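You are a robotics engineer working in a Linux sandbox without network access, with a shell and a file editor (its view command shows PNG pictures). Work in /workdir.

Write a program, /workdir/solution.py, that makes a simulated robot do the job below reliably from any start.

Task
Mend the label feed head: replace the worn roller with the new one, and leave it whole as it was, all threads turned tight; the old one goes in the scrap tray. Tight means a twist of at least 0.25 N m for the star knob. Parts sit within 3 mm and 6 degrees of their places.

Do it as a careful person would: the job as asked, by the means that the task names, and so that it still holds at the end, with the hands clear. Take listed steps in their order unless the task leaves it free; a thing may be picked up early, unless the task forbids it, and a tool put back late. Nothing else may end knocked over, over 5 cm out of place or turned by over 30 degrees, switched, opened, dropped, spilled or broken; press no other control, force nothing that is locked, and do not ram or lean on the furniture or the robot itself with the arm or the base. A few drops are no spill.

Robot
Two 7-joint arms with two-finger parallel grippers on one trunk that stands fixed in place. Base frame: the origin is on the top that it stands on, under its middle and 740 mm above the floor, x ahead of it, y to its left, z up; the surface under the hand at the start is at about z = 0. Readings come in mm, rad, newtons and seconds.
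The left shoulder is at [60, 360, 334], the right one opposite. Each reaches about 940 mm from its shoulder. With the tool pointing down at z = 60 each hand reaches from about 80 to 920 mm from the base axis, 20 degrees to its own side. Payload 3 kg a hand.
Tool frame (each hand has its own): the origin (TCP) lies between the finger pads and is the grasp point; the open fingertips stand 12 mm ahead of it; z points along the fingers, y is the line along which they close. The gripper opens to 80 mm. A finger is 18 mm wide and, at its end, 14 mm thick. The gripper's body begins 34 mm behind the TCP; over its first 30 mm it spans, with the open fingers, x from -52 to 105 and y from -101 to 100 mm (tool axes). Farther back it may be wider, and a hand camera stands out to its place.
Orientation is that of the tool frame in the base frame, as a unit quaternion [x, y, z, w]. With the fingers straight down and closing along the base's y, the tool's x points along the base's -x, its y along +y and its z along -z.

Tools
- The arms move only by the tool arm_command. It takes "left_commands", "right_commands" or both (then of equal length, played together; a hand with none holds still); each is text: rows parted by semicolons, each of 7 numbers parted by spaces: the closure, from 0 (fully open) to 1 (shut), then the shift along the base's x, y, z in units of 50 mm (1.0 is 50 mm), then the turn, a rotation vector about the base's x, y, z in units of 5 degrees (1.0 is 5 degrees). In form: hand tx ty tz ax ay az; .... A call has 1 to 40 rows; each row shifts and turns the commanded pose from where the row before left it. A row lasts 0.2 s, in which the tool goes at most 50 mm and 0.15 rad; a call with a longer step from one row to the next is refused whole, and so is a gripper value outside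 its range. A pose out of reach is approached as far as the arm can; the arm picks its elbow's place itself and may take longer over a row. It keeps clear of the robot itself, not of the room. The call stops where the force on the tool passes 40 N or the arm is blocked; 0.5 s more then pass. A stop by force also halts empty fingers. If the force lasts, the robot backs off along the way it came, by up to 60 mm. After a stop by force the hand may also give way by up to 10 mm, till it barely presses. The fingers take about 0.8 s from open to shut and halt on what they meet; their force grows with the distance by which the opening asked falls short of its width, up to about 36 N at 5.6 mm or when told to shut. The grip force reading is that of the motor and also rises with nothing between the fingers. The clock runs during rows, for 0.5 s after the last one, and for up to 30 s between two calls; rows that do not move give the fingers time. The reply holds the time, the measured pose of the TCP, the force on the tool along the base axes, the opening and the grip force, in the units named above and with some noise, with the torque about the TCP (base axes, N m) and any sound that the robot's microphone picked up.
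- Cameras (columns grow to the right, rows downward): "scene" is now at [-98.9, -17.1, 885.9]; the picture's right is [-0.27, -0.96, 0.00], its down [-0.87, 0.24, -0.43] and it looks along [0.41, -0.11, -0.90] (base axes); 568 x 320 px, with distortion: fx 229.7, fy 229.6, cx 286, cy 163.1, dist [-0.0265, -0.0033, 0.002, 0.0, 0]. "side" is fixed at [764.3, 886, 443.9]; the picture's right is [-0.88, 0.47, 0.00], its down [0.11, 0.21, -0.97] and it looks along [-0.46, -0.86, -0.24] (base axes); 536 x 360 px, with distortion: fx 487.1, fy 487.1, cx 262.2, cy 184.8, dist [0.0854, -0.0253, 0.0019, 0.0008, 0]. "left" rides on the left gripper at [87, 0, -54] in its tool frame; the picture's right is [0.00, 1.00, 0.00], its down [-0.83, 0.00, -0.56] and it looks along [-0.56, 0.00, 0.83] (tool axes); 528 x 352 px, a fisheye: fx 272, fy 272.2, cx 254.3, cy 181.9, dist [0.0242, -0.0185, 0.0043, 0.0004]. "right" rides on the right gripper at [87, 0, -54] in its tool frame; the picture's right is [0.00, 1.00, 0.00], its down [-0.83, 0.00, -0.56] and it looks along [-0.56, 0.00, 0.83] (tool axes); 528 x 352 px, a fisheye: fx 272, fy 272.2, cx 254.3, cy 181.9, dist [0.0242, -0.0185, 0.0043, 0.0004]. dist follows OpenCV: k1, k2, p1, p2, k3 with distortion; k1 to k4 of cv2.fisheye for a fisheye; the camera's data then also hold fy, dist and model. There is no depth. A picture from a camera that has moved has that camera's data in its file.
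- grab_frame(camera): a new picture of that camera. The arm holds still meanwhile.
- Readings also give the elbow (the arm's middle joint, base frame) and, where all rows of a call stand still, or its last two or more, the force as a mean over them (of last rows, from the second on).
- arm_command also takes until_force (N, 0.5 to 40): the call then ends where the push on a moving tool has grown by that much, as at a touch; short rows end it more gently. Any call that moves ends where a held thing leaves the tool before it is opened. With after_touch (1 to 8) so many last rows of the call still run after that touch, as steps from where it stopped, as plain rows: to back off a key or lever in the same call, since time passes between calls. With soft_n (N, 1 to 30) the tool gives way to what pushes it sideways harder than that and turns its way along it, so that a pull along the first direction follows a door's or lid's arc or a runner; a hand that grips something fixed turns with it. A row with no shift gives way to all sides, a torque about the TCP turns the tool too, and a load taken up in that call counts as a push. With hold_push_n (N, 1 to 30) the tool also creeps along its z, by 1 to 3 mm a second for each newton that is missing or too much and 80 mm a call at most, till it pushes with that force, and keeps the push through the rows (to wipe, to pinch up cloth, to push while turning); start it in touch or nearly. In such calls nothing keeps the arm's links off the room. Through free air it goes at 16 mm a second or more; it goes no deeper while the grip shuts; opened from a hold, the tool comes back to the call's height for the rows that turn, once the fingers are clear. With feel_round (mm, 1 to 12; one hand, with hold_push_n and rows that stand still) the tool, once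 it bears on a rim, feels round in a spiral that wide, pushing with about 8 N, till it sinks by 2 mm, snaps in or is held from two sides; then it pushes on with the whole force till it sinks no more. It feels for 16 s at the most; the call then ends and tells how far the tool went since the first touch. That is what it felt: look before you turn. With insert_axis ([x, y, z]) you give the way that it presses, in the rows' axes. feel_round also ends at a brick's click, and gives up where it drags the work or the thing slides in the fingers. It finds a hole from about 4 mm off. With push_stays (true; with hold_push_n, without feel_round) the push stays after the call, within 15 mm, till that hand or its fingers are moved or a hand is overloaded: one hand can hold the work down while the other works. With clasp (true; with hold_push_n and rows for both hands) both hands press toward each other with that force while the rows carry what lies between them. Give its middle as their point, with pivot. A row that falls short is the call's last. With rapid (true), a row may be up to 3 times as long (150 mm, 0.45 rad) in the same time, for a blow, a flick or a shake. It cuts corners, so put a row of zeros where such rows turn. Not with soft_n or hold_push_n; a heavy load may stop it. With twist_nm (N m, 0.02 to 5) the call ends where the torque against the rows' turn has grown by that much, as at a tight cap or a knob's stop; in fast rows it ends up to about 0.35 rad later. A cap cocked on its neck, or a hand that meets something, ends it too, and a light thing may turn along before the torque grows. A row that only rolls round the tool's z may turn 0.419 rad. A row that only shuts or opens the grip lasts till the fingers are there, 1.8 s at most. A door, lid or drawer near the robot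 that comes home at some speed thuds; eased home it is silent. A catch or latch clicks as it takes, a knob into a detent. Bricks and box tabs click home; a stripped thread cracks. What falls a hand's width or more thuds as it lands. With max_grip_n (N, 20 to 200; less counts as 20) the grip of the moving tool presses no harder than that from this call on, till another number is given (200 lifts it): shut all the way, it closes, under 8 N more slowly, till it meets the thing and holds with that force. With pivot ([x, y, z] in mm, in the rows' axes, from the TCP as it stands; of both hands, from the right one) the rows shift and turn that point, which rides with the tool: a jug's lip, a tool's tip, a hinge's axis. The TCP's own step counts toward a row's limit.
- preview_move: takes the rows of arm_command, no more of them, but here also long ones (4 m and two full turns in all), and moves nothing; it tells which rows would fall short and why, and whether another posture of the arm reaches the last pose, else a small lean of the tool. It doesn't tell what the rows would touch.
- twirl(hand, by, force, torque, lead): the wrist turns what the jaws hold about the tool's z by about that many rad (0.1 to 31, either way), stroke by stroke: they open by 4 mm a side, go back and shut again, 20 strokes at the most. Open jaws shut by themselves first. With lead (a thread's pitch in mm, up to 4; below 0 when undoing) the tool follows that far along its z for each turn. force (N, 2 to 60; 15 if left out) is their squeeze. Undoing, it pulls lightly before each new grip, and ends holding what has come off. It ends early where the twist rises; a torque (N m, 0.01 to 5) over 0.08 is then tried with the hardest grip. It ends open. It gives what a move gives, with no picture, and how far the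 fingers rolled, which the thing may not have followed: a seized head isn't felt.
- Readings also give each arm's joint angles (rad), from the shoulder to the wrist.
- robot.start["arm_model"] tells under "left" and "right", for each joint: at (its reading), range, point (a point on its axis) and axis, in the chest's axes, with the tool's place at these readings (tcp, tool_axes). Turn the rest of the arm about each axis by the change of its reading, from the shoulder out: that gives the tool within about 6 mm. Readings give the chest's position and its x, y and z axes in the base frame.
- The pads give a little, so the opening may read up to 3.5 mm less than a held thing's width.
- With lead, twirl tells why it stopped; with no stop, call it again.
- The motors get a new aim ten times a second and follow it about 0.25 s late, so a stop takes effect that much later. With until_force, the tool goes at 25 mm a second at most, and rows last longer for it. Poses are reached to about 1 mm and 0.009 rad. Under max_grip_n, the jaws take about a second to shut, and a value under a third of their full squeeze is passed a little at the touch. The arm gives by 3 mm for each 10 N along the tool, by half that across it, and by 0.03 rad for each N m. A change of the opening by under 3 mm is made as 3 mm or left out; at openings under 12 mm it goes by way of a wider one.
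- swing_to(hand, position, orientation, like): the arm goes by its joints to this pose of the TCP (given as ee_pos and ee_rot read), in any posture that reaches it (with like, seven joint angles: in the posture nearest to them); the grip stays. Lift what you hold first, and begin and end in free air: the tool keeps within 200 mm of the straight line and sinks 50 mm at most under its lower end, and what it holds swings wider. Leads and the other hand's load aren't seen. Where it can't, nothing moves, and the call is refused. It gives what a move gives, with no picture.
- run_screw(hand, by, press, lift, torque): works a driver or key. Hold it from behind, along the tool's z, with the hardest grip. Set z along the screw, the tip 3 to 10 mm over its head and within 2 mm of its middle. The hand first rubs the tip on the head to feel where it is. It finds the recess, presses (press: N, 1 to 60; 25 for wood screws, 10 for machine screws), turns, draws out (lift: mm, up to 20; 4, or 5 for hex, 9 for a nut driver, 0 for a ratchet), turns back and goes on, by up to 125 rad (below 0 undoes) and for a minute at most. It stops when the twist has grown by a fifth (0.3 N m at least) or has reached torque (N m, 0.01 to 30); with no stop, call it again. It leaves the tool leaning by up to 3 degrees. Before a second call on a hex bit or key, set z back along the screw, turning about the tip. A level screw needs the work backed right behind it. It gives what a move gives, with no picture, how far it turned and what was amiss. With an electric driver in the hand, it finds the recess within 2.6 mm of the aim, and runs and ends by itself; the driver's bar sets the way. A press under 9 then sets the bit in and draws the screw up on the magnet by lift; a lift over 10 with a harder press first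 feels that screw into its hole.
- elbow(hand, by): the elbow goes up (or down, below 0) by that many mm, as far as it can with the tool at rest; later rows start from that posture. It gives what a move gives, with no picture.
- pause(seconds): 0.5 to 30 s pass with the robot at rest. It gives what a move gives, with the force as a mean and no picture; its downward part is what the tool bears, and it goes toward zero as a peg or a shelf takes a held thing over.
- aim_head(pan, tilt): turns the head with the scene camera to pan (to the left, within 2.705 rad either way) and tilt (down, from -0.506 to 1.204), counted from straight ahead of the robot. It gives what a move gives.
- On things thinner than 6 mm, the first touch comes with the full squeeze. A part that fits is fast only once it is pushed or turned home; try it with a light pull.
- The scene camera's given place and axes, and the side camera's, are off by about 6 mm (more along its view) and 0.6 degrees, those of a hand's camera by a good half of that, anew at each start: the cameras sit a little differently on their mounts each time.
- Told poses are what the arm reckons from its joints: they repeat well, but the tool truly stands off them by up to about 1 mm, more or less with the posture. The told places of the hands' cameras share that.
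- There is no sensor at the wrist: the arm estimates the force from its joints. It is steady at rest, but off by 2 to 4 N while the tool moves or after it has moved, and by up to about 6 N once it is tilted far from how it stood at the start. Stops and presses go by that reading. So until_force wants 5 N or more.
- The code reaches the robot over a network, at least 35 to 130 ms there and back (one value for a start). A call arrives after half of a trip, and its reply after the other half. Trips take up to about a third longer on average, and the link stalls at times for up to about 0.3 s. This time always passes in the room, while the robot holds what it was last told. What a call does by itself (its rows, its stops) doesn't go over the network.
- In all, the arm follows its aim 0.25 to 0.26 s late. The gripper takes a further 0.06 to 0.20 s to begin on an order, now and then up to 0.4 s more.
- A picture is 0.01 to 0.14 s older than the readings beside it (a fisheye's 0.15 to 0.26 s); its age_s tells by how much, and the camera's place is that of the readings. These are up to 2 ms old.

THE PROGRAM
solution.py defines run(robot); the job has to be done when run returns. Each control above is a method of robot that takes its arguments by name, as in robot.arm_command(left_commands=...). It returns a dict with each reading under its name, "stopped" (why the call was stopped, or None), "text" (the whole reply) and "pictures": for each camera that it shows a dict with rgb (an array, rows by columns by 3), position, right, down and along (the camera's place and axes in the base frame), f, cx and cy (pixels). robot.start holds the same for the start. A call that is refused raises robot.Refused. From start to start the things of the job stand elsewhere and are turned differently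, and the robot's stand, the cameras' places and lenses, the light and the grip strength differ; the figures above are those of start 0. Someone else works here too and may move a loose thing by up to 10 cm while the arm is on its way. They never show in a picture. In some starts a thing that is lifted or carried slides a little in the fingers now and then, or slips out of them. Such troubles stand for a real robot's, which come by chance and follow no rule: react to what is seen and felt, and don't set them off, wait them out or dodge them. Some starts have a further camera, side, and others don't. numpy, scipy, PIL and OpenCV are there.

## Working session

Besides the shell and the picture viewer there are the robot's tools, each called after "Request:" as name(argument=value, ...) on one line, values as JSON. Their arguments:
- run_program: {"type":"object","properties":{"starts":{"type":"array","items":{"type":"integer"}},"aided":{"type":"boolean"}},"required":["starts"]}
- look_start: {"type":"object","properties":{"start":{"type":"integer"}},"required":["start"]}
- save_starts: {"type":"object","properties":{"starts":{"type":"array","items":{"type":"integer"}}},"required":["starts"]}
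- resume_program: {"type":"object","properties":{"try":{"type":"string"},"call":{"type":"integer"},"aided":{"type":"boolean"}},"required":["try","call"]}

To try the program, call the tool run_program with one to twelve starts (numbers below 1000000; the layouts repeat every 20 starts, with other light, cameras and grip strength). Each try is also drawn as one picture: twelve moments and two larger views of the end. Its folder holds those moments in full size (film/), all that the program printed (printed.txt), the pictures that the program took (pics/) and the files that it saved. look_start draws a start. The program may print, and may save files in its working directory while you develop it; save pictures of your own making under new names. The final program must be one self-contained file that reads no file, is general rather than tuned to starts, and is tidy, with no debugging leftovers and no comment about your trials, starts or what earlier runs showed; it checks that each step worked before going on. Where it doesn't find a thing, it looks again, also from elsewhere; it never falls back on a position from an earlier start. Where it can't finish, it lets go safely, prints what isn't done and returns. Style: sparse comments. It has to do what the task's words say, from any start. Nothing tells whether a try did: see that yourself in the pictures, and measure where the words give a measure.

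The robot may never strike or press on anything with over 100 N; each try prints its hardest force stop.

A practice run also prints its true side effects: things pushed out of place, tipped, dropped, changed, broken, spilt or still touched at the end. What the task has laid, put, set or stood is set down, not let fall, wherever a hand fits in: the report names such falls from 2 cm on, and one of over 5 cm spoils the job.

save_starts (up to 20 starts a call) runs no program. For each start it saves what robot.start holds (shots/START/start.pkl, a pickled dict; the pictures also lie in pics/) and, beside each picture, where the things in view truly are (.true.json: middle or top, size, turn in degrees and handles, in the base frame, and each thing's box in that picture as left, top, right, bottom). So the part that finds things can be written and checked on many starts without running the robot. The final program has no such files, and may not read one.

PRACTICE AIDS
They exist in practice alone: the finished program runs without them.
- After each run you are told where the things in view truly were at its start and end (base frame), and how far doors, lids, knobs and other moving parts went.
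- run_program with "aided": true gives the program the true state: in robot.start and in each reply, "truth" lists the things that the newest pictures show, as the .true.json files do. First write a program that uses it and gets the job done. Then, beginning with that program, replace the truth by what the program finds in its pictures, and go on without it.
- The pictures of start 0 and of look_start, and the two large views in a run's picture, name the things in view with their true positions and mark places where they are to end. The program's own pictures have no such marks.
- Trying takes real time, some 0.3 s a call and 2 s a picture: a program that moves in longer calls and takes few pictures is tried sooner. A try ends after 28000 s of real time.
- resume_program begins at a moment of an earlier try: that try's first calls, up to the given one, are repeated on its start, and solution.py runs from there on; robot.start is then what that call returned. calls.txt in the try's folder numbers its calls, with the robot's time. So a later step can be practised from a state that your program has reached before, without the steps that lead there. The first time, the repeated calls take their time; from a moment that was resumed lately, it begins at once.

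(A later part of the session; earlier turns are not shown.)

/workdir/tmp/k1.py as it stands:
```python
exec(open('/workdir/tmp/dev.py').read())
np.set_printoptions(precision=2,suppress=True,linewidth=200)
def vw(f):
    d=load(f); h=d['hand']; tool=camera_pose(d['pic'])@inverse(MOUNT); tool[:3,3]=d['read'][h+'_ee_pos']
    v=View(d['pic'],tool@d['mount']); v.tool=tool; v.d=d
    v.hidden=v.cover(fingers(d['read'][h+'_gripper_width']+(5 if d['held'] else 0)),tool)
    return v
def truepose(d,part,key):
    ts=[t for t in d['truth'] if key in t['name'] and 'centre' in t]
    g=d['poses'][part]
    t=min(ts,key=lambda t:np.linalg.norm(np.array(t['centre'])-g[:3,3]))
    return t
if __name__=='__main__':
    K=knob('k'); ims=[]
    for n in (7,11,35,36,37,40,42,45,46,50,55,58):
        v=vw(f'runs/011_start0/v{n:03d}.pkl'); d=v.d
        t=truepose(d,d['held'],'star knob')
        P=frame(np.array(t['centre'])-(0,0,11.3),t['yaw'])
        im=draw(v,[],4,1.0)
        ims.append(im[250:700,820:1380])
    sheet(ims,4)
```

Request:
run_program(starts=[60,61,62,64,66,68,69,71,75,76,77,78], aided=true)

```text
start 60: the program ran to its end; ended at 343 s after 172 calls; force stops 0; side effects: none; picture: runs/017_start60/film.png
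truly, at the start (base frame, mm): drive roller middle [255.0, -80.0, 63.0], turned -90.0 degrees; new roller middle [256.0, 91.0, 28.0], turned 152.0 degrees; blue bridge middle [255.0, -100.0, 102.0], turned -90.0 degrees; star knob middle [255.0, -22.0, 117.0], turned -90.0 degrees; star knob middle [255.0, -178.0, 117.0], turned -90.0 degrees; worn roller middle [255.0, -117.0, 57.0], turned -90.0 degrees; scrap tray top [300.0, -370.0, 4.0], turned -90.0 degrees; leaflet middle [558.0, -56.0, 133.0], turned -99.0 degrees; scrap tray middle [300.0, -370.0, 19.0], turned -90.0 degrees
truly, at the end (base frame, mm): drive roller middle [255.0, -80.0, 63.0], turned -90.0 degrees; new roller middle [256.0, 91.0, 28.0], turned 152.0 degrees; brass collar middle [255.0, -117.0, 91.0], turned -90.0 degrees; blue bridge middle [560.0, 361.0, 4.0], turned -60.0 degrees; star knob middle [500.0, 261.0, 12.0], turned 150.0 degrees; star knob middle [381.0, 341.0, 12.0], turned -150.0 degrees; worn roller middle [255.0, -117.0, 57.0], turned -90.0 degrees; scrap tray top [300.0, -370.0, 4.0], turned -90.0 degrees
Stopped, as it went wrong too often. Not done: take off the collar; put the worn roller in the scrap tray; put
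robot time 343.3 real 534 pictures 16

start 61: the program ran to its end; ended at 320 s after 168 calls; force stops 0; side effects: none; picture: runs/017_start61/film.png
truly, at the start (base frame, mm): drive roller middle [255.0, -180.0, 63.0], turned -90.0 degrees; new roller middle [218.0, -14.0, 28.0], turned 167.0 degrees; blue bridge middle [255.0, -200.0, 102.0], turned -90.0 degrees; star knob middle [255.0, -122.0, 117.0], turned -90.0 degrees; star knob middle [255.0, -278.0, 117.0], turned -90.0 degrees; worn roller middle [255.0, -217.0, 57.0], turned -90.0 degrees; scrap tray top [300.0, -470.0, 4.0], turned -90.0 degrees; leaflet middle [568.0, -270.0, 133.0], turned -101.0 degrees; scrap tray middle [300.0, -470.0, 19.0], turned -90.0 degrees; parts rest middle [370.0, 70.0, 8.0], turned -90.0 degrees
truly, at the end (base frame, mm): drive roller middle [255.0, -180.0, 63.0], turned -90.0 degrees; new roller middle [218.0, -14.0, 28.0], turned 167.0 degrees; brass collar middle [255.0, -217.0, 91.0], turned -90.0 degrees; blue bridge middle [482.0, 140.0, 4.0], turned -90.0 degrees; star knob middle [400.0, -160.0, 12.0], turned -150.0 degrees; star knob middle [380.0, -80.0, 12.0], turned -150.0 degrees; worn roller middle [255.0, -217.0, 57.0], turned -90.0 degrees; scrap tray top [300.0, -470.0, 4.0], turned -90.0 degrees
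Stopped, as it went wrong too often. Not done: take off the collar; put the worn roller in the scrap tray; put
robot time 320.1 real 477 pictures 16

start 62: the program ran to its end; ended at 373 s after 202 calls; force stops 0; side effects: none; picture: runs/017_start62/film.png
truly, at the start (base frame, mm): drive roller middle [255.0, -180.0, 63.0], turned -90.0 degrees; new roller middle [83.0, -100.0, 28.0], turned 92.0 degrees; blue bridge middle [255.0, -200.0, 102.0], turned -90.0 degrees; star knob middle [255.0, -122.0, 117.0], turned -90.0 degrees; star knob middle [255.0, -278.0, 117.0], turned -90.0 degrees; worn roller middle [255.0, -217.0, 57.0], turned -90.0 degrees; scrap tray top [300.0, -470.0, 4.0], turned -90.0 degrees; scrap tray middle [300.0, -470.0, 19.0], turned -90.0 degrees; leaflet middle [554.0, -216.0, 133.0], turned -82.0 degrees; parts rest middle [370.0, 70.0, 8.0], turned -90.0 degrees
truly, at the end (base frame, mm): drive roller middle [255.0, -180.0, 63.0], turned -90.0 degrees; new roller middle [83.0, -100.0, 28.0], turned 92.0 degrees; brass collar middle [255.0, -217.0, 91.0], turned -90.0 degrees; blue bridge middle [500.0, 180.0, 4.0], turned -90.0 degrees; star knob middle [240.0, 20.0, 12.0], turned 149.0 degrees; star knob middle [260.0, 120.0, 12.0], turned 150.0 degrees; worn roller middle [255.0, -217.0, 57.0], turned -90.0 degrees; scrap tray top [300.0, -470.0, 4.0], turned -90.0 degrees
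Stopped, as it went wrong too often. Not done: take off the collar; put the worn roller in the scrap tray; put
robot time 373.2 real 608 pictures 22

start 64: the program ran to its end; ended at 1341 s after 687 calls; force stops 0; side effects: none; picture: runs/017_start64/film.png
truly, at the start (base frame, mm): drive roller middle [255.0, 120.0, 63.0], turned -90.0 degrees; new roller middle [156.0, 190.0, 28.0], turned 155.0 degrees; blue bridge middle [255.0, 100.0, 102.0], turned -90.0 degrees; star knob middle [255.0, 178.0, 117.0], turned -90.0 degrees; star knob middle [255.0, 22.0, 117.0], turned -90.0 degrees; worn roller middle [255.0, 83.0, 57.0], turned -90.0 degrees; scrap tray top [300.0, -170.0, 4.0], turned -90.0 degrees; leaflet middle [574.0, 61.0, 133.0], turned -79.0 degrees; parts rest middle [370.0, 370.0, 8.0], turned -90.0 degrees; scrap tray middle [300.0, -170.0, 19.0], turned -90.0 degrees; narrow label roll middle [620.0, -470.0, 25.0], turned -90.0 degrees
truly, at the end (base frame, mm): drive roller middle [255.0, 120.0, 63.0], turned -90.0 degrees; new roller middle [156.0, 190.0, 28.0], turned 155.0 degrees; blue bridge middle [255.0, 100.0, 102.0], turned -90.0 degrees; star knob middle [399.0, 21.0, 12.0], turned -150.0 degrees; star knob middle [254.0, -215.0, 20.0], turned 89.0 degrees; worn roller middle [255.0, 83.0, 57.0], turned -90.0 degrees; scrap tray top [299.0, -171.0, 4.0], turned -90.0 degrees
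Stopped, as it went wrong too often. Not done: take off the second star knob; take off the bridge; take off th
robot time 1340.6 real 1688 pictures 129

start 66: the program ran to its end; ended at 457 s after 253 calls; force stops 0; side effects: none; picture: runs/017_start66/film.png
truly, at the start (base frame, mm): drive roller middle [305.0, -180.0, 63.0], turned -90.0 degrees; new roller middle [315.0, 17.0, 28.0], turned -69.0 degrees; brass collar middle [305.0, -217.0, 91.0], turned -90.0 degrees; blue bridge middle [305.0, -200.0, 102.0], turned -90.0 degrees; star knob middle [305.0, -122.0, 117.0], turned -90.0 degrees; star knob middle [305.0, -278.0, 117.0], turned -90.0 degrees; worn roller middle [305.0, -217.0, 57.0], turned -90.0 degrees; scrap tray top [350.0, -470.0, 4.0], turned -90.0 degrees; leaflet middle [597.0, -274.0, 133.0], turned -76.0 degrees; scrap tray middle [350.0, -470.0, 19.0], turned -90.0 degrees; parts rest middle [420.0, 70.0, 8.0], turned -90.0 degrees
truly, at the end (base frame, mm): drive roller middle [305.0, -180.0, 63.0], turned -90.0 degrees; new roller middle [315.0, 17.0, 28.0], turned -69.0 degrees; brass collar middle [305.0, -217.0, 91.0], turned -90.0 degrees; blue bridge middle [541.0, 118.0, 4.0], turned -90.0 degrees; star knob middle [221.0, 59.0, 12.0], turned -150.0 degrees; star knob middle [300.0, 118.0, 12.0], turned 150.0 degrees; worn roller middle [305.0, -217.0, 57.0], turned -90.0 degrees; scrap tray top [350.0, -470.0, 4.0], turned -90.0 degrees
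Stopped, as it went wrong too often. Not done: take off the collar; put the worn roller in the scrap tray; put
robot time 457.0 real 672 pictures 33

start 68: the program ran to its end; ended at 456 s after 253 calls; force stops 0; side effects: none; picture: runs/017_start68/film.png
truly, at the start (base frame, mm): drive roller middle [255.0, 120.0, 63.0], turned -90.0 degrees; new roller middle [112.0, 153.0, 28.0], turned 16.0 degrees; brass collar middle [255.0, 83.0, 91.0], turned -90.0 degrees; blue bridge middle [255.0, 100.0, 102.0], turned -90.0 degrees; star knob middle [255.0, 178.0, 117.0], turned -90.0 degrees; star knob middle [255.0, 22.0, 117.0], turned -90.0 degrees; worn roller middle [255.0, 83.0, 57.0], turned -90.0 degrees; scrap tray top [300.0, -170.0, 4.0], turned -90.0 degrees; leaflet middle [551.0, 101.0, 133.0], turned -97.0 degrees; parts rest middle [370.0, 370.0, 8.0], turned -90.0 degrees
truly, at the end (base frame, mm): drive roller middle [255.0, 120.0, 63.0], turned -90.0 degrees; new roller middle [112.0, 153.0, 28.0], turned 16.0 degrees; brass collar middle [255.0, 83.0, 91.0], turned -90.0 degrees; blue bridge middle [560.0, -301.0, 4.0], turned -120.0 degrees; star knob middle [480.0, -220.0, 12.0], turned -150.0 degrees; star knob middle [439.0, -322.0, 12.0], turned 84.0 degrees; worn roller middle [255.0, 83.0, 57.0], turned -90.0 degrees; scrap tray top [300.0, -170.0, 4.0], turned -90.0 degrees
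Stopped, as it went wrong too often. Not done: take off the collar; put the worn roller in the scrap tray; put
robot time 456.0 real 716 pictures 31

start 69: the program ran to its end; ended at 313 s after 169 calls; force stops 0; side effects: none; picture: runs/017_start69/film.png
truly, at the start (base frame, mm): drive roller middle [255.0, 120.0, 63.0], turned -90.0 degrees; new roller middle [405.0, 200.0, 28.0], turned 91.0 degrees; blue bridge middle [255.0, 100.0, 102.0], turned -90.0 degrees; star knob middle [255.0, 178.0, 117.0], turned -90.0 degrees; star knob middle [255.0, 22.0, 117.0], turned -90.0 degrees; worn roller middle [255.0, 83.0, 57.0], turned -90.0 degrees; scrap tray top [300.0, -170.0, 4.0], turned -90.0 degrees; parts rest middle [370.0, 370.0, 8.0], turned -90.0 degrees; leaflet middle [561.0, 98.0, 133.0], turned -93.0 degrees
truly, at the end (base frame, mm): drive roller middle [255.0, 120.0, 63.0], turned -90.0 degrees; new roller middle [405.0, 200.0, 28.0], turned 91.0 degrees; brass collar middle [255.0, 83.0, 91.0], turned -90.0 degrees; blue bridge middle [540.0, -319.0, 4.0], turned -120.0 degrees; star knob middle [480.0, -221.0, 12.0], turned 150.0 degrees; star knob middle [420.0, -320.0, 12.0], turned 150.0 degrees; worn roller middle [255.0, 83.0, 57.0], turned -90.0 degrees; scrap tray top [300.0, -170.0, 4.0], turned -90.0 degrees
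Stopped, as it went wrong too often. Not done: take off the collar; put the worn roller in the scrap tray; put
robot time 312.8 real 491 pictures 16

start 71: the program ran to its end; ended at 317 s after 170 calls; force stops 0; side effects: none; picture: runs/017_start71/film.png
truly, at the start (base frame, mm): drive roller middle [255.0, -180.0, 63.0], turned -90.0 degrees; new roller middle [104.0, -73.0, 28.0], turned 104.0 degrees; brass collar middle [255.0, -217.0, 91.0], turned -90.0 degrees; blue bridge middle [255.0, -200.0, 102.0], turned -90.0 degrees; star knob middle [255.0, -122.0, 117.0], turned -90.0 degrees; star knob middle [255.0, -278.0, 117.0], turned -90.0 degrees; worn roller middle [255.0, -217.0, 57.0], turned -90.0 degrees; scrap tray top [300.0, -470.0, 4.0], turned -90.0 degrees; leaflet middle [565.0, -212.0, 133.0], turned -97.0 degrees; scrap tray middle [300.0, -470.0, 19.0], turned -90.0 degrees; parts rest middle [370.0, 70.0, 8.0], turned -90.0 degrees
truly, at the end (base frame, mm): drive roller middle [255.0, -180.0, 63.0], turned -90.0 degrees; new roller middle [104.0, -73.0, 28.0], turned 104.0 degrees; brass collar middle [255.0, -217.0, 91.0], turned -90.0 degrees; blue bridge middle [480.0, 180.0, 4.0], turned -60.0 degrees; star knob middle [400.0, -80.0, 12.0], turned -150.0 degrees; star knob middle [260.0, 20.0, 12.0], turned 150.0 degrees; worn roller middle [255.0, -217.0, 57.0], turned -90.0 degrees; scrap tray top [300.0, -470.0, 4.0], turned -90.0 degrees
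Stopped, as it went wrong too often. Not done: take off the collar; put the worn roller in the scrap tray; put
robot time 317.2 real 492 pictures 16

start 75: the program ran to its end; ended at 319 s after 172 calls; force stops 0; side effects: none; picture: runs/017_start75/film.png
truly, at the start (base frame, mm): drive roller middle [305.0, -230.0, 63.0], turned -90.0 degrees; new roller middle [238.0, 76.0, 28.0], turned 16.0 degrees; brass collar middle [305.0, -267.0, 91.0], turned -90.0 degrees; blue bridge middle [305.0, -250.0, 102.0], turned -90.0 degrees; star knob middle [305.0, -172.0, 117.0], turned -90.0 degrees; star knob middle [305.0, -328.0, 117.0], turned -90.0 degrees; worn roller middle [305.0, -267.0, 57.0], turned -90.0 degrees; scrap tray top [350.0, -520.0, 4.0], turned -90.0 degrees; leaflet middle [670.0, -201.0, 133.0], turned -91.0 degrees; parts rest middle [420.0, 20.0, 8.0], turned -90.0 degrees; scrap tray middle [350.0, -520.0, 19.0], turned -90.0 degrees
truly, at the end (base frame, mm): drive roller middle [305.0, -230.0, 63.0], turned -90.0 degrees; new roller middle [238.0, 76.0, 28.0], turned 16.0 degrees; brass collar middle [305.0, -267.0, 91.0], turned -90.0 degrees; blue bridge middle [520.0, 180.0, 4.0], turned -60.0 degrees; star knob middle [480.0, -181.0, 12.0], turned -150.0 degrees; star knob middle [301.0, -21.0, 12.0], turned 150.0 degrees; worn roller middle [305.0, -267.0, 57.0], turned -90.0 degrees; scrap tray top [350.0, -520.0, 4.0], turned -90.0 degrees
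Stopped, as it went wrong too often. Not done: take off the collar; put the worn roller in the scrap tray; put
robot time 319.2 real 522 pictures 16

start 76: the program ran to its end; ended at 296 s after 322 calls; force stops 0; side effects: none; picture: runs/017_start76/film.png
truly, at the start (base frame, mm): drive roller middle [305.0, -130.0, 63.0], turned -90.0 degrees; new roller middle [173.0, 24.0, 28.0], turned -84.0 degrees; brass collar middle [305.0, -167.0, 91.0], turned -90.0 degrees; blue bridge middle [305.0, -150.0, 102.0], turned -90.0 degrees; star knob middle [305.0, -72.0, 117.0], turned -90.0 degrees; star knob middle [305.0, -228.0, 117.0], turned -90.0 degrees; worn roller middle [305.0, -167.0, 57.0], turned -90.0 degrees; scrap tray top [350.0, -420.0, 4.0], turned -90.0 degrees; leaflet middle [620.0, -81.0, 133.0], turned -80.0 degrees; scrap tray middle [350.0, -420.0, 19.0], turned -90.0 degrees; parts rest middle [420.0, 120.0, 8.0], turned -90.0 degrees
truly, at the end (base frame, mm): drive roller middle [305.0, -130.0, 63.0], turned -90.0 degrees; new roller middle [173.0, 24.0, 28.0], turned -84.0 degrees; brass collar middle [305.0, -167.0, 91.0], turned -90.0 degrees; blue bridge middle [305.0, -150.0, 102.0], turned -90.0 degrees; star knob middle [134.0, 282.0, 16.0], turned -173.0 degrees; star knob middle [305.0, -228.0, 117.0], turned -90.0 degrees; worn roller middle [305.0, -167.0, 57.0], turned -90.0 degrees; scrap tray top [350.0, -420.0, 4.0], turned -90.0 degrees; parts rest middle [420.0, 120.0, 8.0], turned -90.0 degrees
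Stopped, as it went wrong too often. Not done: take off the first star knob; take off the second star knob; ta
The arms could not be withdrawn.
robot time 296.3 real 649 pictures 13

start 77: the program ran to its end; ended at 346 s after 191 calls; force stops 0; side effects: none; picture: runs/017_start77/film.png
truly, at the start (base frame, mm): drive roller middle [255.0, 120.0, 63.0], turned -90.0 degrees; new roller middle [164.0, 186.0, 28.0], turned -100.0 degrees; brass collar middle [255.0, 83.0, 91.0], turned -90.0 degrees; blue bridge middle [255.0, 100.0, 102.0], turned -90.0 degrees; star knob middle [255.0, 178.0, 117.0], turned -90.0 degrees; star knob middle [255.0, 22.0, 117.0], turned -90.0 degrees; worn roller middle [255.0, 83.0, 57.0], turned -90.0 degrees; scrap tray top [300.0, -170.0, 4.0], turned -90.0 degrees; leaflet middle [606.0, 112.0, 133.0], turned -90.0 degrees; parts rest middle [370.0, 370.0, 8.0], turned -90.0 degrees
truly, at the end (base frame, mm): drive roller middle [255.0, 120.0, 63.0], turned -90.0 degrees; new roller middle [164.0, 186.0, 28.0], turned -100.0 degrees; brass collar middle [255.0, 83.0, 91.0], turned -90.0 degrees; blue bridge middle [501.0, -240.0, 4.0], turned -60.0 degrees; star knob middle [420.0, 101.0, 12.0], turned 90.0 degrees; star knob middle [420.0, -20.0, 12.0], turned 30.0 degrees; worn roller middle [255.0, 83.0, 57.0], turned -90.0 degrees; scrap tray top [300.0, -170.0, 4.0], turned -90.0 degrees
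Stopped, as it went wrong too often. Not done: take off the collar; put the worn roller in the scrap tray; put
robot time 345.6 real 536 pictures 22

start 78: the program ran to its end; ended at 345 s after 192 calls; force stops 0; side effects: none; picture: runs/017_start78/film.png
truly, at the start (base frame, mm): drive roller middle [255.0, 120.0, 63.0], turned -90.0 degrees; new roller middle [56.0, 233.0, 28.0], turned -44.0 degrees; blue bridge middle [255.0, 100.0, 102.0], turned -90.0 degrees; star knob middle [255.0, 178.0, 117.0], turned -90.0 degrees; star knob middle [255.0, 22.0, 117.0], turned -90.0 degrees; worn roller middle [255.0, 83.0, 57.0], turned -90.0 degrees; scrap tray top [300.0, -170.0, 4.0], turned -90.0 degrees; leaflet middle [593.0, 89.0, 133.0], turned -89.0 degrees; parts rest middle [370.0, 370.0, 8.0], turned -90.0 degrees; scrap tray middle [300.0, -170.0, 19.0], turned -90.0 degrees
truly, at the end (base frame, mm): drive roller middle [255.0, 120.0, 63.0], turned -90.0 degrees; new roller middle [56.0, 233.0, 28.0], turned -44.0 degrees; brass collar middle [255.0, 83.0, 91.0], turned -90.0 degrees; blue bridge middle [461.0, -320.0, 4.0], turned -120.0 degrees; star knob middle [400.0, 140.0, 12.0], turned 90.0 degrees; star knob middle [400.0, 220.0, 12.0], turned 90.0 degrees; worn roller middle [255.0, 83.0, 57.0], turned -90.0 degrees; scrap tray top [300.0, -170.0, 4.0], turned -90.0 degrees
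Stopped, as it went wrong too often. Not done: take off the collar; put the worn roller in the scrap tray; put
robot time 344.7 real 539 pictures 22
```

```bash
cd /workdir; grep -v '^      t=' runs/017_start60/log.txt | tail -22 | cut -c1-170; echo ------; grep -v '^      t=' runs/017_start76/log.txt | cut -c1-190 | sed -n '8,50p'
```

```text
  > take_off collar t=337.1
  > pull_off collar t=337.1
!! Trying again: the left arm finds no clear way.
  > withdraw  t=338.3
  > take_off collar t=338.3
  > pull_off collar t=338.3
!! Trying again: the left arm finds no clear way.
  > withdraw  t=339.6
  > take_off collar t=339.6
  > pull_off collar t=339.6
!! Trying again: the left arm finds no clear way.
  > withdraw  t=340.9
  > take_off collar t=340.9
  > pull_off collar t=340.9
!! Trying again: the left arm finds no clear way.
  > withdraw  t=342.1
  > take_off collar t=342.1
  > pull_off collar t=342.1
!! Trying again: the left arm finds no clear way.
!! Stopped, as it went wrong too often. Not done: take off the collar; put the worn roller in the scrap tray; put on the new roller; put on the collar; put on the bridge;
  > withdraw  t=343.3
!! robot time 343.3 real 534 pictures 16
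------
    travel left  v004 -> [ 310.7 -150.1  195. ] yaw [6.2 0.  0. ] twist 115
    calibrate q=0.70 [ 304.7 -149.9   -0. ] y-90.0 l0.0 mount [-0.2  3.7 -0.7] q [0.86, 0.85, 0.86, 0.89, 0.9, 0.9, 0.7]
    calibrate q=0.58 [ 304.7 -149.9   -0. ] y-90.0 l0.0 mount [-0.2  3.8 -0.7] q [0.58]
  > take_off first star knob t=44.2
  > pull_off first star knob t=44.2
    travel left  v005 -> [304.6 -71.9 156.6] yaw [-225.5    0.     0. ] twist -120
  > lay_aside left first star knob  t=141.1
    measure_hold  v007 True hold [ 0.9  0.3 -2.1] y-120.1 l0.4 at [304.9 -71.3 130. ] y-89.3 l0.6 | true [305.0, -72.0, 142.0] y-89.0 l0 err [-0.2  0.6 -0.7] q [0.67]
    stance left v007 [-0.1  0.1  0.1] y0.0 l0.4
!! dropping first star knob [305.3 -39.7 158.3] y-127.3 l0.7
!! Trying again: the first star knob slipped out of the fingers.
  > take_off first star knob t=148.6
  > search first star knob t=148.6
    travel left  v007 -> [305.2 -39.7 260. ] yaw [-193.5    0.     0. ] twist -90
    travel left  v008 -> [464.1 212.9 420. ] yaw [-65.   0.   0.] twist 0
    preview fails [306.  -8. 420.] [ 99.  65. 420.] [132. 282. 141.] [239.   0.   0.] (row 5: the arm would meet the other arm; short by 43.0 mm and 0.157 rad; NCP)
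    preview fails [306.  -8. 420.] [ 99.  65. 420.] [132. 282. 191.] [239.   0.   0.] (row 5: the arm would meet the other arm; short by 40.0 mm and 0.157 rad; NCP)
    preview fails [306.  -8. 420.] [219. 137. 420.] [132. 282. 241.] [239.   0.   0.] (row 4: the arm would meet the other arm; short by 28.0 mm and 0.14 rad; NCP)
    preview fails [306.  -8. 420.] [243. 112. 420.] [180. 232. 141.] [234.   0.   0.] (row 6: the arm would meet the other arm; short by 83.0 mm and 0.314 rad; OTHER)
    preview fails [306.  -8. 420.] [190.  84. 420.] [180. 232. 141.] [234.   0.   0.] (row 6: the arm would meet the other arm; short by 76.0 mm and 0.279 rad; OTHER)
    preview fails [306.  -8. 420.] [296. 140. 420.] [180. 232. 141.] [234.   0.   0.] (row 6: the arm would meet the other arm; short by 83.0 mm and 0.314 rad; OTHER)
    travel right  v008 -> [179.8 231.5 141.3] yaw [233.5   0.    0. ] twist 110
    preview fails [180. 232. 142.] [156. 257. 142.] [132. 282. 142.] [132. 282. 141.] [129.   0.   0.] (row 2: the arm would meet the other arm; short by 12.0 mm and 0.297 rad; NCP)
    preview fails [180. 232. 152.] [156. 257. 191.] [132. 282. 191.] [132. 282. 191.] [129.   0.   0.] (row 2: the arm would meet the other arm; short by 19.0 mm and 0.332 rad; NCP; it does 
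    preview fails [180. 232. 241.] [ 55. 160. 241.] [132. 282. 241.] [132. 282. 241.] [129.   0.   0.] (row 1: the arm would meet the other arm; short by 79.0 mm and 0.0 rad; NCP)
    travel right  v009 -> [179.8 231.5 141.3] yaw [123.5   0.    0. ] twist 0
    preview fails [180. 231. 141.] [112. 216. 141.] [132. 282. 141.] [132. 282. 141.] [19.  0.  0.] (row 4: the arm would meet the other arm; short by 26.0 mm and 0.349 rad; NCP)
    preview fails [180. 231. 191.] [258. 352. 191.] [132. 282. 191.] [132. 282. 191.] [19.  0.  0.] (row 2: the arm would meet the other arm; short by 59.0 mm and 0.384 rad; NCP)
    preview fails [180. 231. 340.] [ 53. 161. 340.] [132. 282. 241.] [19.  0.  0.] (row 2: the arm would meet the other arm; short by 86.0 mm and 0.0 rad; NCP)
    travel right  v010 -> [179.8 231.5 141.3] yaw [13.5  0.   0. ] twist -110
    locate first star knob v011 near [131.6 282.3  11.3] -> [133.  293.8  25.6] y7.5 l90.7 | true [134.0, 282.0, 16.0] y-173.0 l90 err [0.5 0.6 9.5] q (0.77, 0.77, 10)
  > pick right first star knob t=201.3
    preview fails [180. 232. 141.] [157. 257. 141.] [134. 283. 102.] [48.  0.  0.] (row 2: the arm would meet the other arm; short by 25.0 mm and 0.227 rad; NCP)
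    preview fails [180. 232. 157.] [157. 257. 157.] [134. 283. 157.] [134. 283. 157.] [48.  0.  0.] (row 2: the arm would meet the other arm; short by 25.0 mm and 0.227 rad; NCP)
    preview fails [180. 232. 141.] [181. 232. 141.] [182. 232. 141.] [182. 232. 102.] [43.  0.  0.] (row 4: the arm would meet the robot's body; short by 16.0 mm and 0.0 rad; NCP; it does wi
    travel right  v011 -> [182.4 231.6 156.9] yaw [43.3  0.   0. ] twist -80
    preview fails [182. 232. 157.] [158. 257. 157.] [134. 283. 102.] [208.   0.   0.] (row 3: the arm would meet the other arm; short by 13.0 mm and 0.524 rad; NCP)
    preview fails [182. 232. 157.] [158. 257. 157.] [134. 283. 157.] [134. 283. 157.] [208.   0.   0.] (row 3: the arm would meet the other arm; short by 13.0 mm and 0.524 rad; NCP)
    preview fails [182. 232. 157.] [182. 232. 157.] [182. 232. 157.] [182. 232. 102.] [203.   0.   0.] (row 6: the arm would meet the robot's body; short by 16.0 mm and 0.0 rad; NCP; it does
    travel right  v012 -> [182.4 231.6 156.9] yaw [203.3   0.    0. ] twist 80
    calibrate q=0.82 [132.2 294.1  17.1] y8.0 l90.7 mount [ 1.8 -0.4  7.4] q [0.82]
    preview fails [182. 232. 157.] [255. 356. 157.] [135. 277.  62.] [135. 277.  20.] [135.  11.  11.] (row 2: the arm would meet the other arm; short by 133.0 mm and 0.559 rad; NCP; it does
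    preview fails [182. 232. 157.] [159. 255. 157.] [135. 277. 157.] [135. 277.  62.] [135. 277.  20.] [120.  13.   7.] (row 2: the arm would meet the other arm; short by 8.0 mm and 0.192 ra
```

```bash
cd /workdir && grep -v '^      t=' runs/017_start64/log.txt | grep -v 'travel' | cut -c1-170 | sed -n '8,70p'
```

```text
    measure_hold  v007 True hold [ 0.4  0.4 -0.1] y-59.9 l0.1 at [255.4 176.9 131. ] y151.6 l0.3 | true [255.0, 178.0, 142.0] y152.0 l0 err [ 0.3 -1.2  0.3] q [0.73]
    stance right v007 [ 0. -0.  0.] y0.0 l0.1
!! Trying again: the first star knob slipped out of the fingers.
  > take_off first star knob t=155.0
  > search first star knob t=155.0
    locate first star knob v011 near [360.5  62.1  11.3] -> [360.1  62.1  -0.1] y20.6 l0.0 | true [360.0, 63.0, 12.0] y20.0 l0 err [ 0.1 -0.9 -0.8] q (0.95, 0.95, 10)
  > pick right first star knob t=174.6
    sight right first star knob v012 True [360.1  61.9  -0. ] y20.2 l0.0 | true [360.0, 63.0, 12.0] y20.0 l0 err [ 0.1 -1.1 -0.7] q [0.77, 0.78, 0.77]
  > lay_aside right first star knob  t=194.0
    measure_hold  v013 True hold [-0.7  0.4  0.7] y-180.0 l0.2 at [360.3  61.7  25.2] y20.1 l0.2 | true [360.0, 63.0, 36.0] y20.0 l0 err [ 0.4 -1.3  0.5] q [0.81]
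    stance right v013 [-0.  0.  0.] y0.0 l0.2
  > set_down right first star knob  t=202.5
    measure_hold  v014 True hold [-0.2  0.2  0.3] y-179.7 l0.6 at [401.8  20.2  30. ] y-149.6 l0.7 | true [401.0, 21.0, 42.0] y-150.0 l0 err [ 0.7 -0.9 -0.7] q [0.81]
    sight right first star knob v015 True [399.6  20.1  -0. ] y-150.4 l0.0 | true [399.0, 21.0, 12.0] y-150.0 l0 err [ 0.6 -0.9 -0.7] q [0.81, 0.81, 0.81]
  > take_off second star knob t=209.4
  > pull_off second star knob t=209.4
  > lay_aside right second star knob  t=297.0
    measure_hold  v017 True hold [-0.3  0.3 -0.1] y59.8 l0.6 at [255.4  21.5 131.8] y-89.6 l0.6 | true [255.0, 22.0, 143.0] y-89.0 l0 err [ 0.3 -0.5  0.1] q [0.77]
    stance right v017 [-0.1  0.1  0.1] y0.0 l0.6
!! dropping second star knob [309.4 -26.6 160.1] y-142.1 l0.8
!! Trying again: the second star knob slipped out of the fingers.
  > take_off second star knob t=305.1
  > search second star knob t=305.1
    locate second star knob v021 near [ 251.3 -219.5   11.3] -> None | true [254.0, -215.0, 20.0] y89.0 l90 err [-2.7 -4.5  2.6] q (0.39, 0.48, 10)
    preview fails [ 252. -220.  420.] [358.  -3. 420.] [464. 213. 420.] [464. 213. 420.] [-65.   0.   0.] (row 1: the arm would meet the other arm; short by 4.0 mm and 0.
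!! Trying again: the second star knob is not in sight.
  > take_off second star knob t=425.0
  > search second star knob t=425.0
    locate second star knob v035 near [ 251.4 -219.5   11.3] -> None | true [254.0, -215.0, 20.0] y89.0 l90 err [-2.6 -4.5  2.6] q (0.5, 0.5, 10)
    preview fails [ 251. -220.  420.] [358.  -3. 420.] [464. 213. 420.] [464. 213. 420.] [-65.   0.   0.] (row 2: the arm would meet the other arm; short by 141.0 mm and 
!! Trying again: the second star knob is not in sight.
  > withdraw  t=548.8
  > take_off second star knob t=561.1
  > search second star knob t=561.1
    locate second star knob v049 near [ 251.4 -219.8   11.3] -> None | true [254.0, -215.0, 20.0] y89.0 l90 err [-2.6 -4.8  2.6] q (0.42, 0.5, 10)
    preview fails [ 252. -219.  420.] [358.  -3. 420.] [464. 213. 420.] [464. 213. 420.] [-65.   0.   0.] (row 2: the arm would meet the other arm; short by 138.0 mm and 
!! Trying again: the second star knob is not in sight.
  > take_off second star knob t=690.0
  > search second star knob t=690.0
    locate second star knob v063 near [ 251.3 -220.    11.3] -> None | true [254.0, -215.0, 20.0] y89.0 l90 err [-2.7 -5.   2.6] q (0.42, 0.52, 10)
    preview fails [ 251. -220.  420.] [357.  -3. 420.] [464. 213. 420.] [464. 213. 420.] [-65.   0.   0.] (row 1: the arm would meet the other arm; short by 6.0 mm and 0.
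!! Trying again: the second star knob is not in sight.
  > take_off second star knob t=813.9
  > search second star knob t=813.9
    locate second star knob v077 near [ 251.6 -220.    11.3] -> None | true [254.0, -215.0, 20.0] y89.0 l90 err [-2.4 -5.   2.6] q (0.46, 0.49, 10)
    preview fails [ 252. -220.  420.] [358.  -3. 420.] [464. 213. 420.] [464. 213. 420.] [-65.   0.   0.] (row 2: the arm would meet the other arm; short by 136.0 mm and 
!! Trying again: the second star knob is not in sight.
  > withdraw  t=937.4
  > take_off second star knob t=950.0
  > search second star knob t=950.0
    locate second star knob v091 near [ 251.7 -220.1   11.3] -> None | true [254.0, -215.0, 20.0] y89.0 l90 err [-2.3 -5.1  2.6] q (0.51, 0.52, 10)
    preview fails [ 252. -220.  420.] [358.  -3. 420.] [464. 213. 420.] [464. 213. 420.] [-65.   0.   0.] (row 2: the arm would meet the other arm; short by 139.0 mm and 
!! Trying again: the second star knob is not in sight.
  > take_off second star knob t=1078.9
  > search second star knob t=1078.9
    locate second star knob v105 near [ 251.3 -219.8   11.3] -> None | true [254.0, -215.0, 20.0] y89.0 l90 err [-2.7 -4.8  2.6] q (0.43, 0.48, 10)
    preview fails [ 252. -220.  420.] [358.  -4. 420.] [464. 213. 420.] [464. 213. 420.] [-65.   0.   0.] (row 2: the arm would meet the other arm; short by 141.0 mm and 
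!! Trying again: the second star knob is not in sight.
  > take_off second star knob t=1201.5
  > search second star knob t=1201.5
    locate second star knob v119 near [ 251.6 -219.9   11.3] -> None | true [254.0, -215.0, 20.0] y89.0 l90 err [-2.4 -4.9  2.6] q (0.47, 0.52, 10)
    preview fails [ 252. -220.  420.] [358.  -4. 420.] [464. 213. 420.] [464. 213. 420.] [-65.   0.   0.] (row 1: the arm would meet the other arm; short by 7.0 mm and 0.
!! Trying again: the second star knob is not in sight.
```

```bash
cd /workdir && cat tmp/w2.py; python tmp/w2.py 017_start64/v019:orange 017_start64/v020:orange 017_start64/v021:orange 017_start76/v009 017_start76/v010 017_start76/v011; grep -v '^      t=' runs/017_start76/log.txt | cut -c1-170 | sed -n '51,200p' | grep -v 'preview fails' | head -30; grep -c 'preview fails' runs/017_start76/log.txt; tail -12 runs/017_start76/log.txt | cut -c1-220
```

```text
exec(open('/workdir/tmp/k1.py').read().split("if __name__")[0])
ims=[]
for a in sys.argv[1:]:
    v=vw(f'runs/{a.split(":")[0]}.pkl')
    im=np.clip(v.rgb[...,::-1]*1.1,0,255).astype(np.uint8)
    if ':' in a:
        for c in cv2.findContours(v.mask(a.split(':')[1]),cv2.RETR_LIST,cv2.CHAIN_APPROX_NONE)[0]: cv2.polylines(im,[c],True,(0,255,0),1)
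    cv2.putText(im,a[9:],(5,15),0,.5,(0,255,0)); ims.append(im)
sheet(ims,3)
!! Trying again: the right hand can not get at the first star knob.
  > withdraw  t=218.3
!! Trying again: the right arm was held up: out of reach.
  > withdraw  t=229.5
!! Trying again: the right arm was held up: out of reach.
  > withdraw  t=234.0
!! Trying again: the right arm was held up: out of reach.
  > withdraw  t=238.7
!! Trying again: the right arm was held up: out of reach.
  > withdraw  t=243.1
!! Trying again: the right arm was held up: out of reach.
  > withdraw  t=247.7
!! Trying again: the right arm was held up: out of reach.
  > withdraw  t=252.3
!! Trying again: the right arm was held up: out of reach.
!! Stopped, as it went wrong too often. Not done: take off the first star knob; take off the second star knob; take off the bridge; take off the collar; put the worn roll
  > withdraw  t=256.9
!! Trying again: the right arm was held up: out of reach.
  > withdraw  t=261.3
!! Trying again: the right arm was held up: out of reach.
  > withdraw  t=265.4
!! Trying again: the right arm was held up: out of reach.
  > withdraw  t=269.7
!! Trying again: the right arm was held up: out of reach.
  > withdraw  t=273.9
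199
    preview fails [182. 232. 171.] [441.  85. 420.] [ 464. -213.  420.] [ 464. -213.  420.] [65.  0.  0.] (row 1: the arm would meet the other arm; short by 10.0 mm and 0.0 rad; OTHER)
    preview fails [182. 232. 171.] [205. -65. 420.] [ 464. -213.  420.] [ 464. -213.  420.] [65.  0.  0.] (row 1: the arm would meet the other arm; short by 10.0 mm and 0.0 rad; OTHER)
    preview fails [182. 232. 171.] [ 323. -137.  420.] [ 464. -507.  420.] [ 464. -507.  420.] [25.  0.  0.] (row 1: the arm would meet the other arm; short by 10.0 mm and 0.0 rad; OTHER)
    preview fails [182. 232. 171.] [ 379. -116.  420.] [ 464. -507.  420.] [ 464. -507.  420.] [25.  0.  0.] (row 1: the arm would meet the other arm; short by 10.0 mm and 0.0 rad; OTHER)
    preview fails [182. 232. 171.] [ 267. -159.  420.] [ 464. -507.  420.] [ 464. -507.  420.] [25.  0.  0.] (row 1: the arm would meet the other arm; short by 10.0 mm and 0.0 rad; OTHER)
    preview fails [182. 232. 171.] [454. -88. 420.] [ 464. -507.  420.] [ 464. -507.  420.] [25.  0.  0.] (row 1: the arm would meet the other arm; short by 10.0 mm and 0.0 rad; OTHER)
    preview fails [182. 232. 171.] [ 332. -204.  420.] [ 364. -664.  420.] [ 364. -664.  420.] [0. 0. 0.] (row 1: the arm would meet the other arm; short by 10.0 mm and 0.0 rad; OTHER)
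    preview fails [182. 232. 171.] [ 410. -188.  420.] [ 364. -664.  420.] [ 364. -664.  420.] [0. 0. 0.] (row 1: the arm would meet the other arm; short by 10.0 mm and 0.0 rad; OTHER)
      t=296.3 arm_c r n=4 {'until_force': 15} p=[182.3, 232.2, 161.3] w=53.9 F=[-0.7, 0.7, 1.2] Mz=-0.12 ['right hand out of reach, approached as far as the arm can: row 1 (row 1: the arm would mee']
!! Trying again: the right arm was held up: out of reach.
!! The arms could not be withdrawn.
!! robot time 296.3 real 649 pictures 13
```

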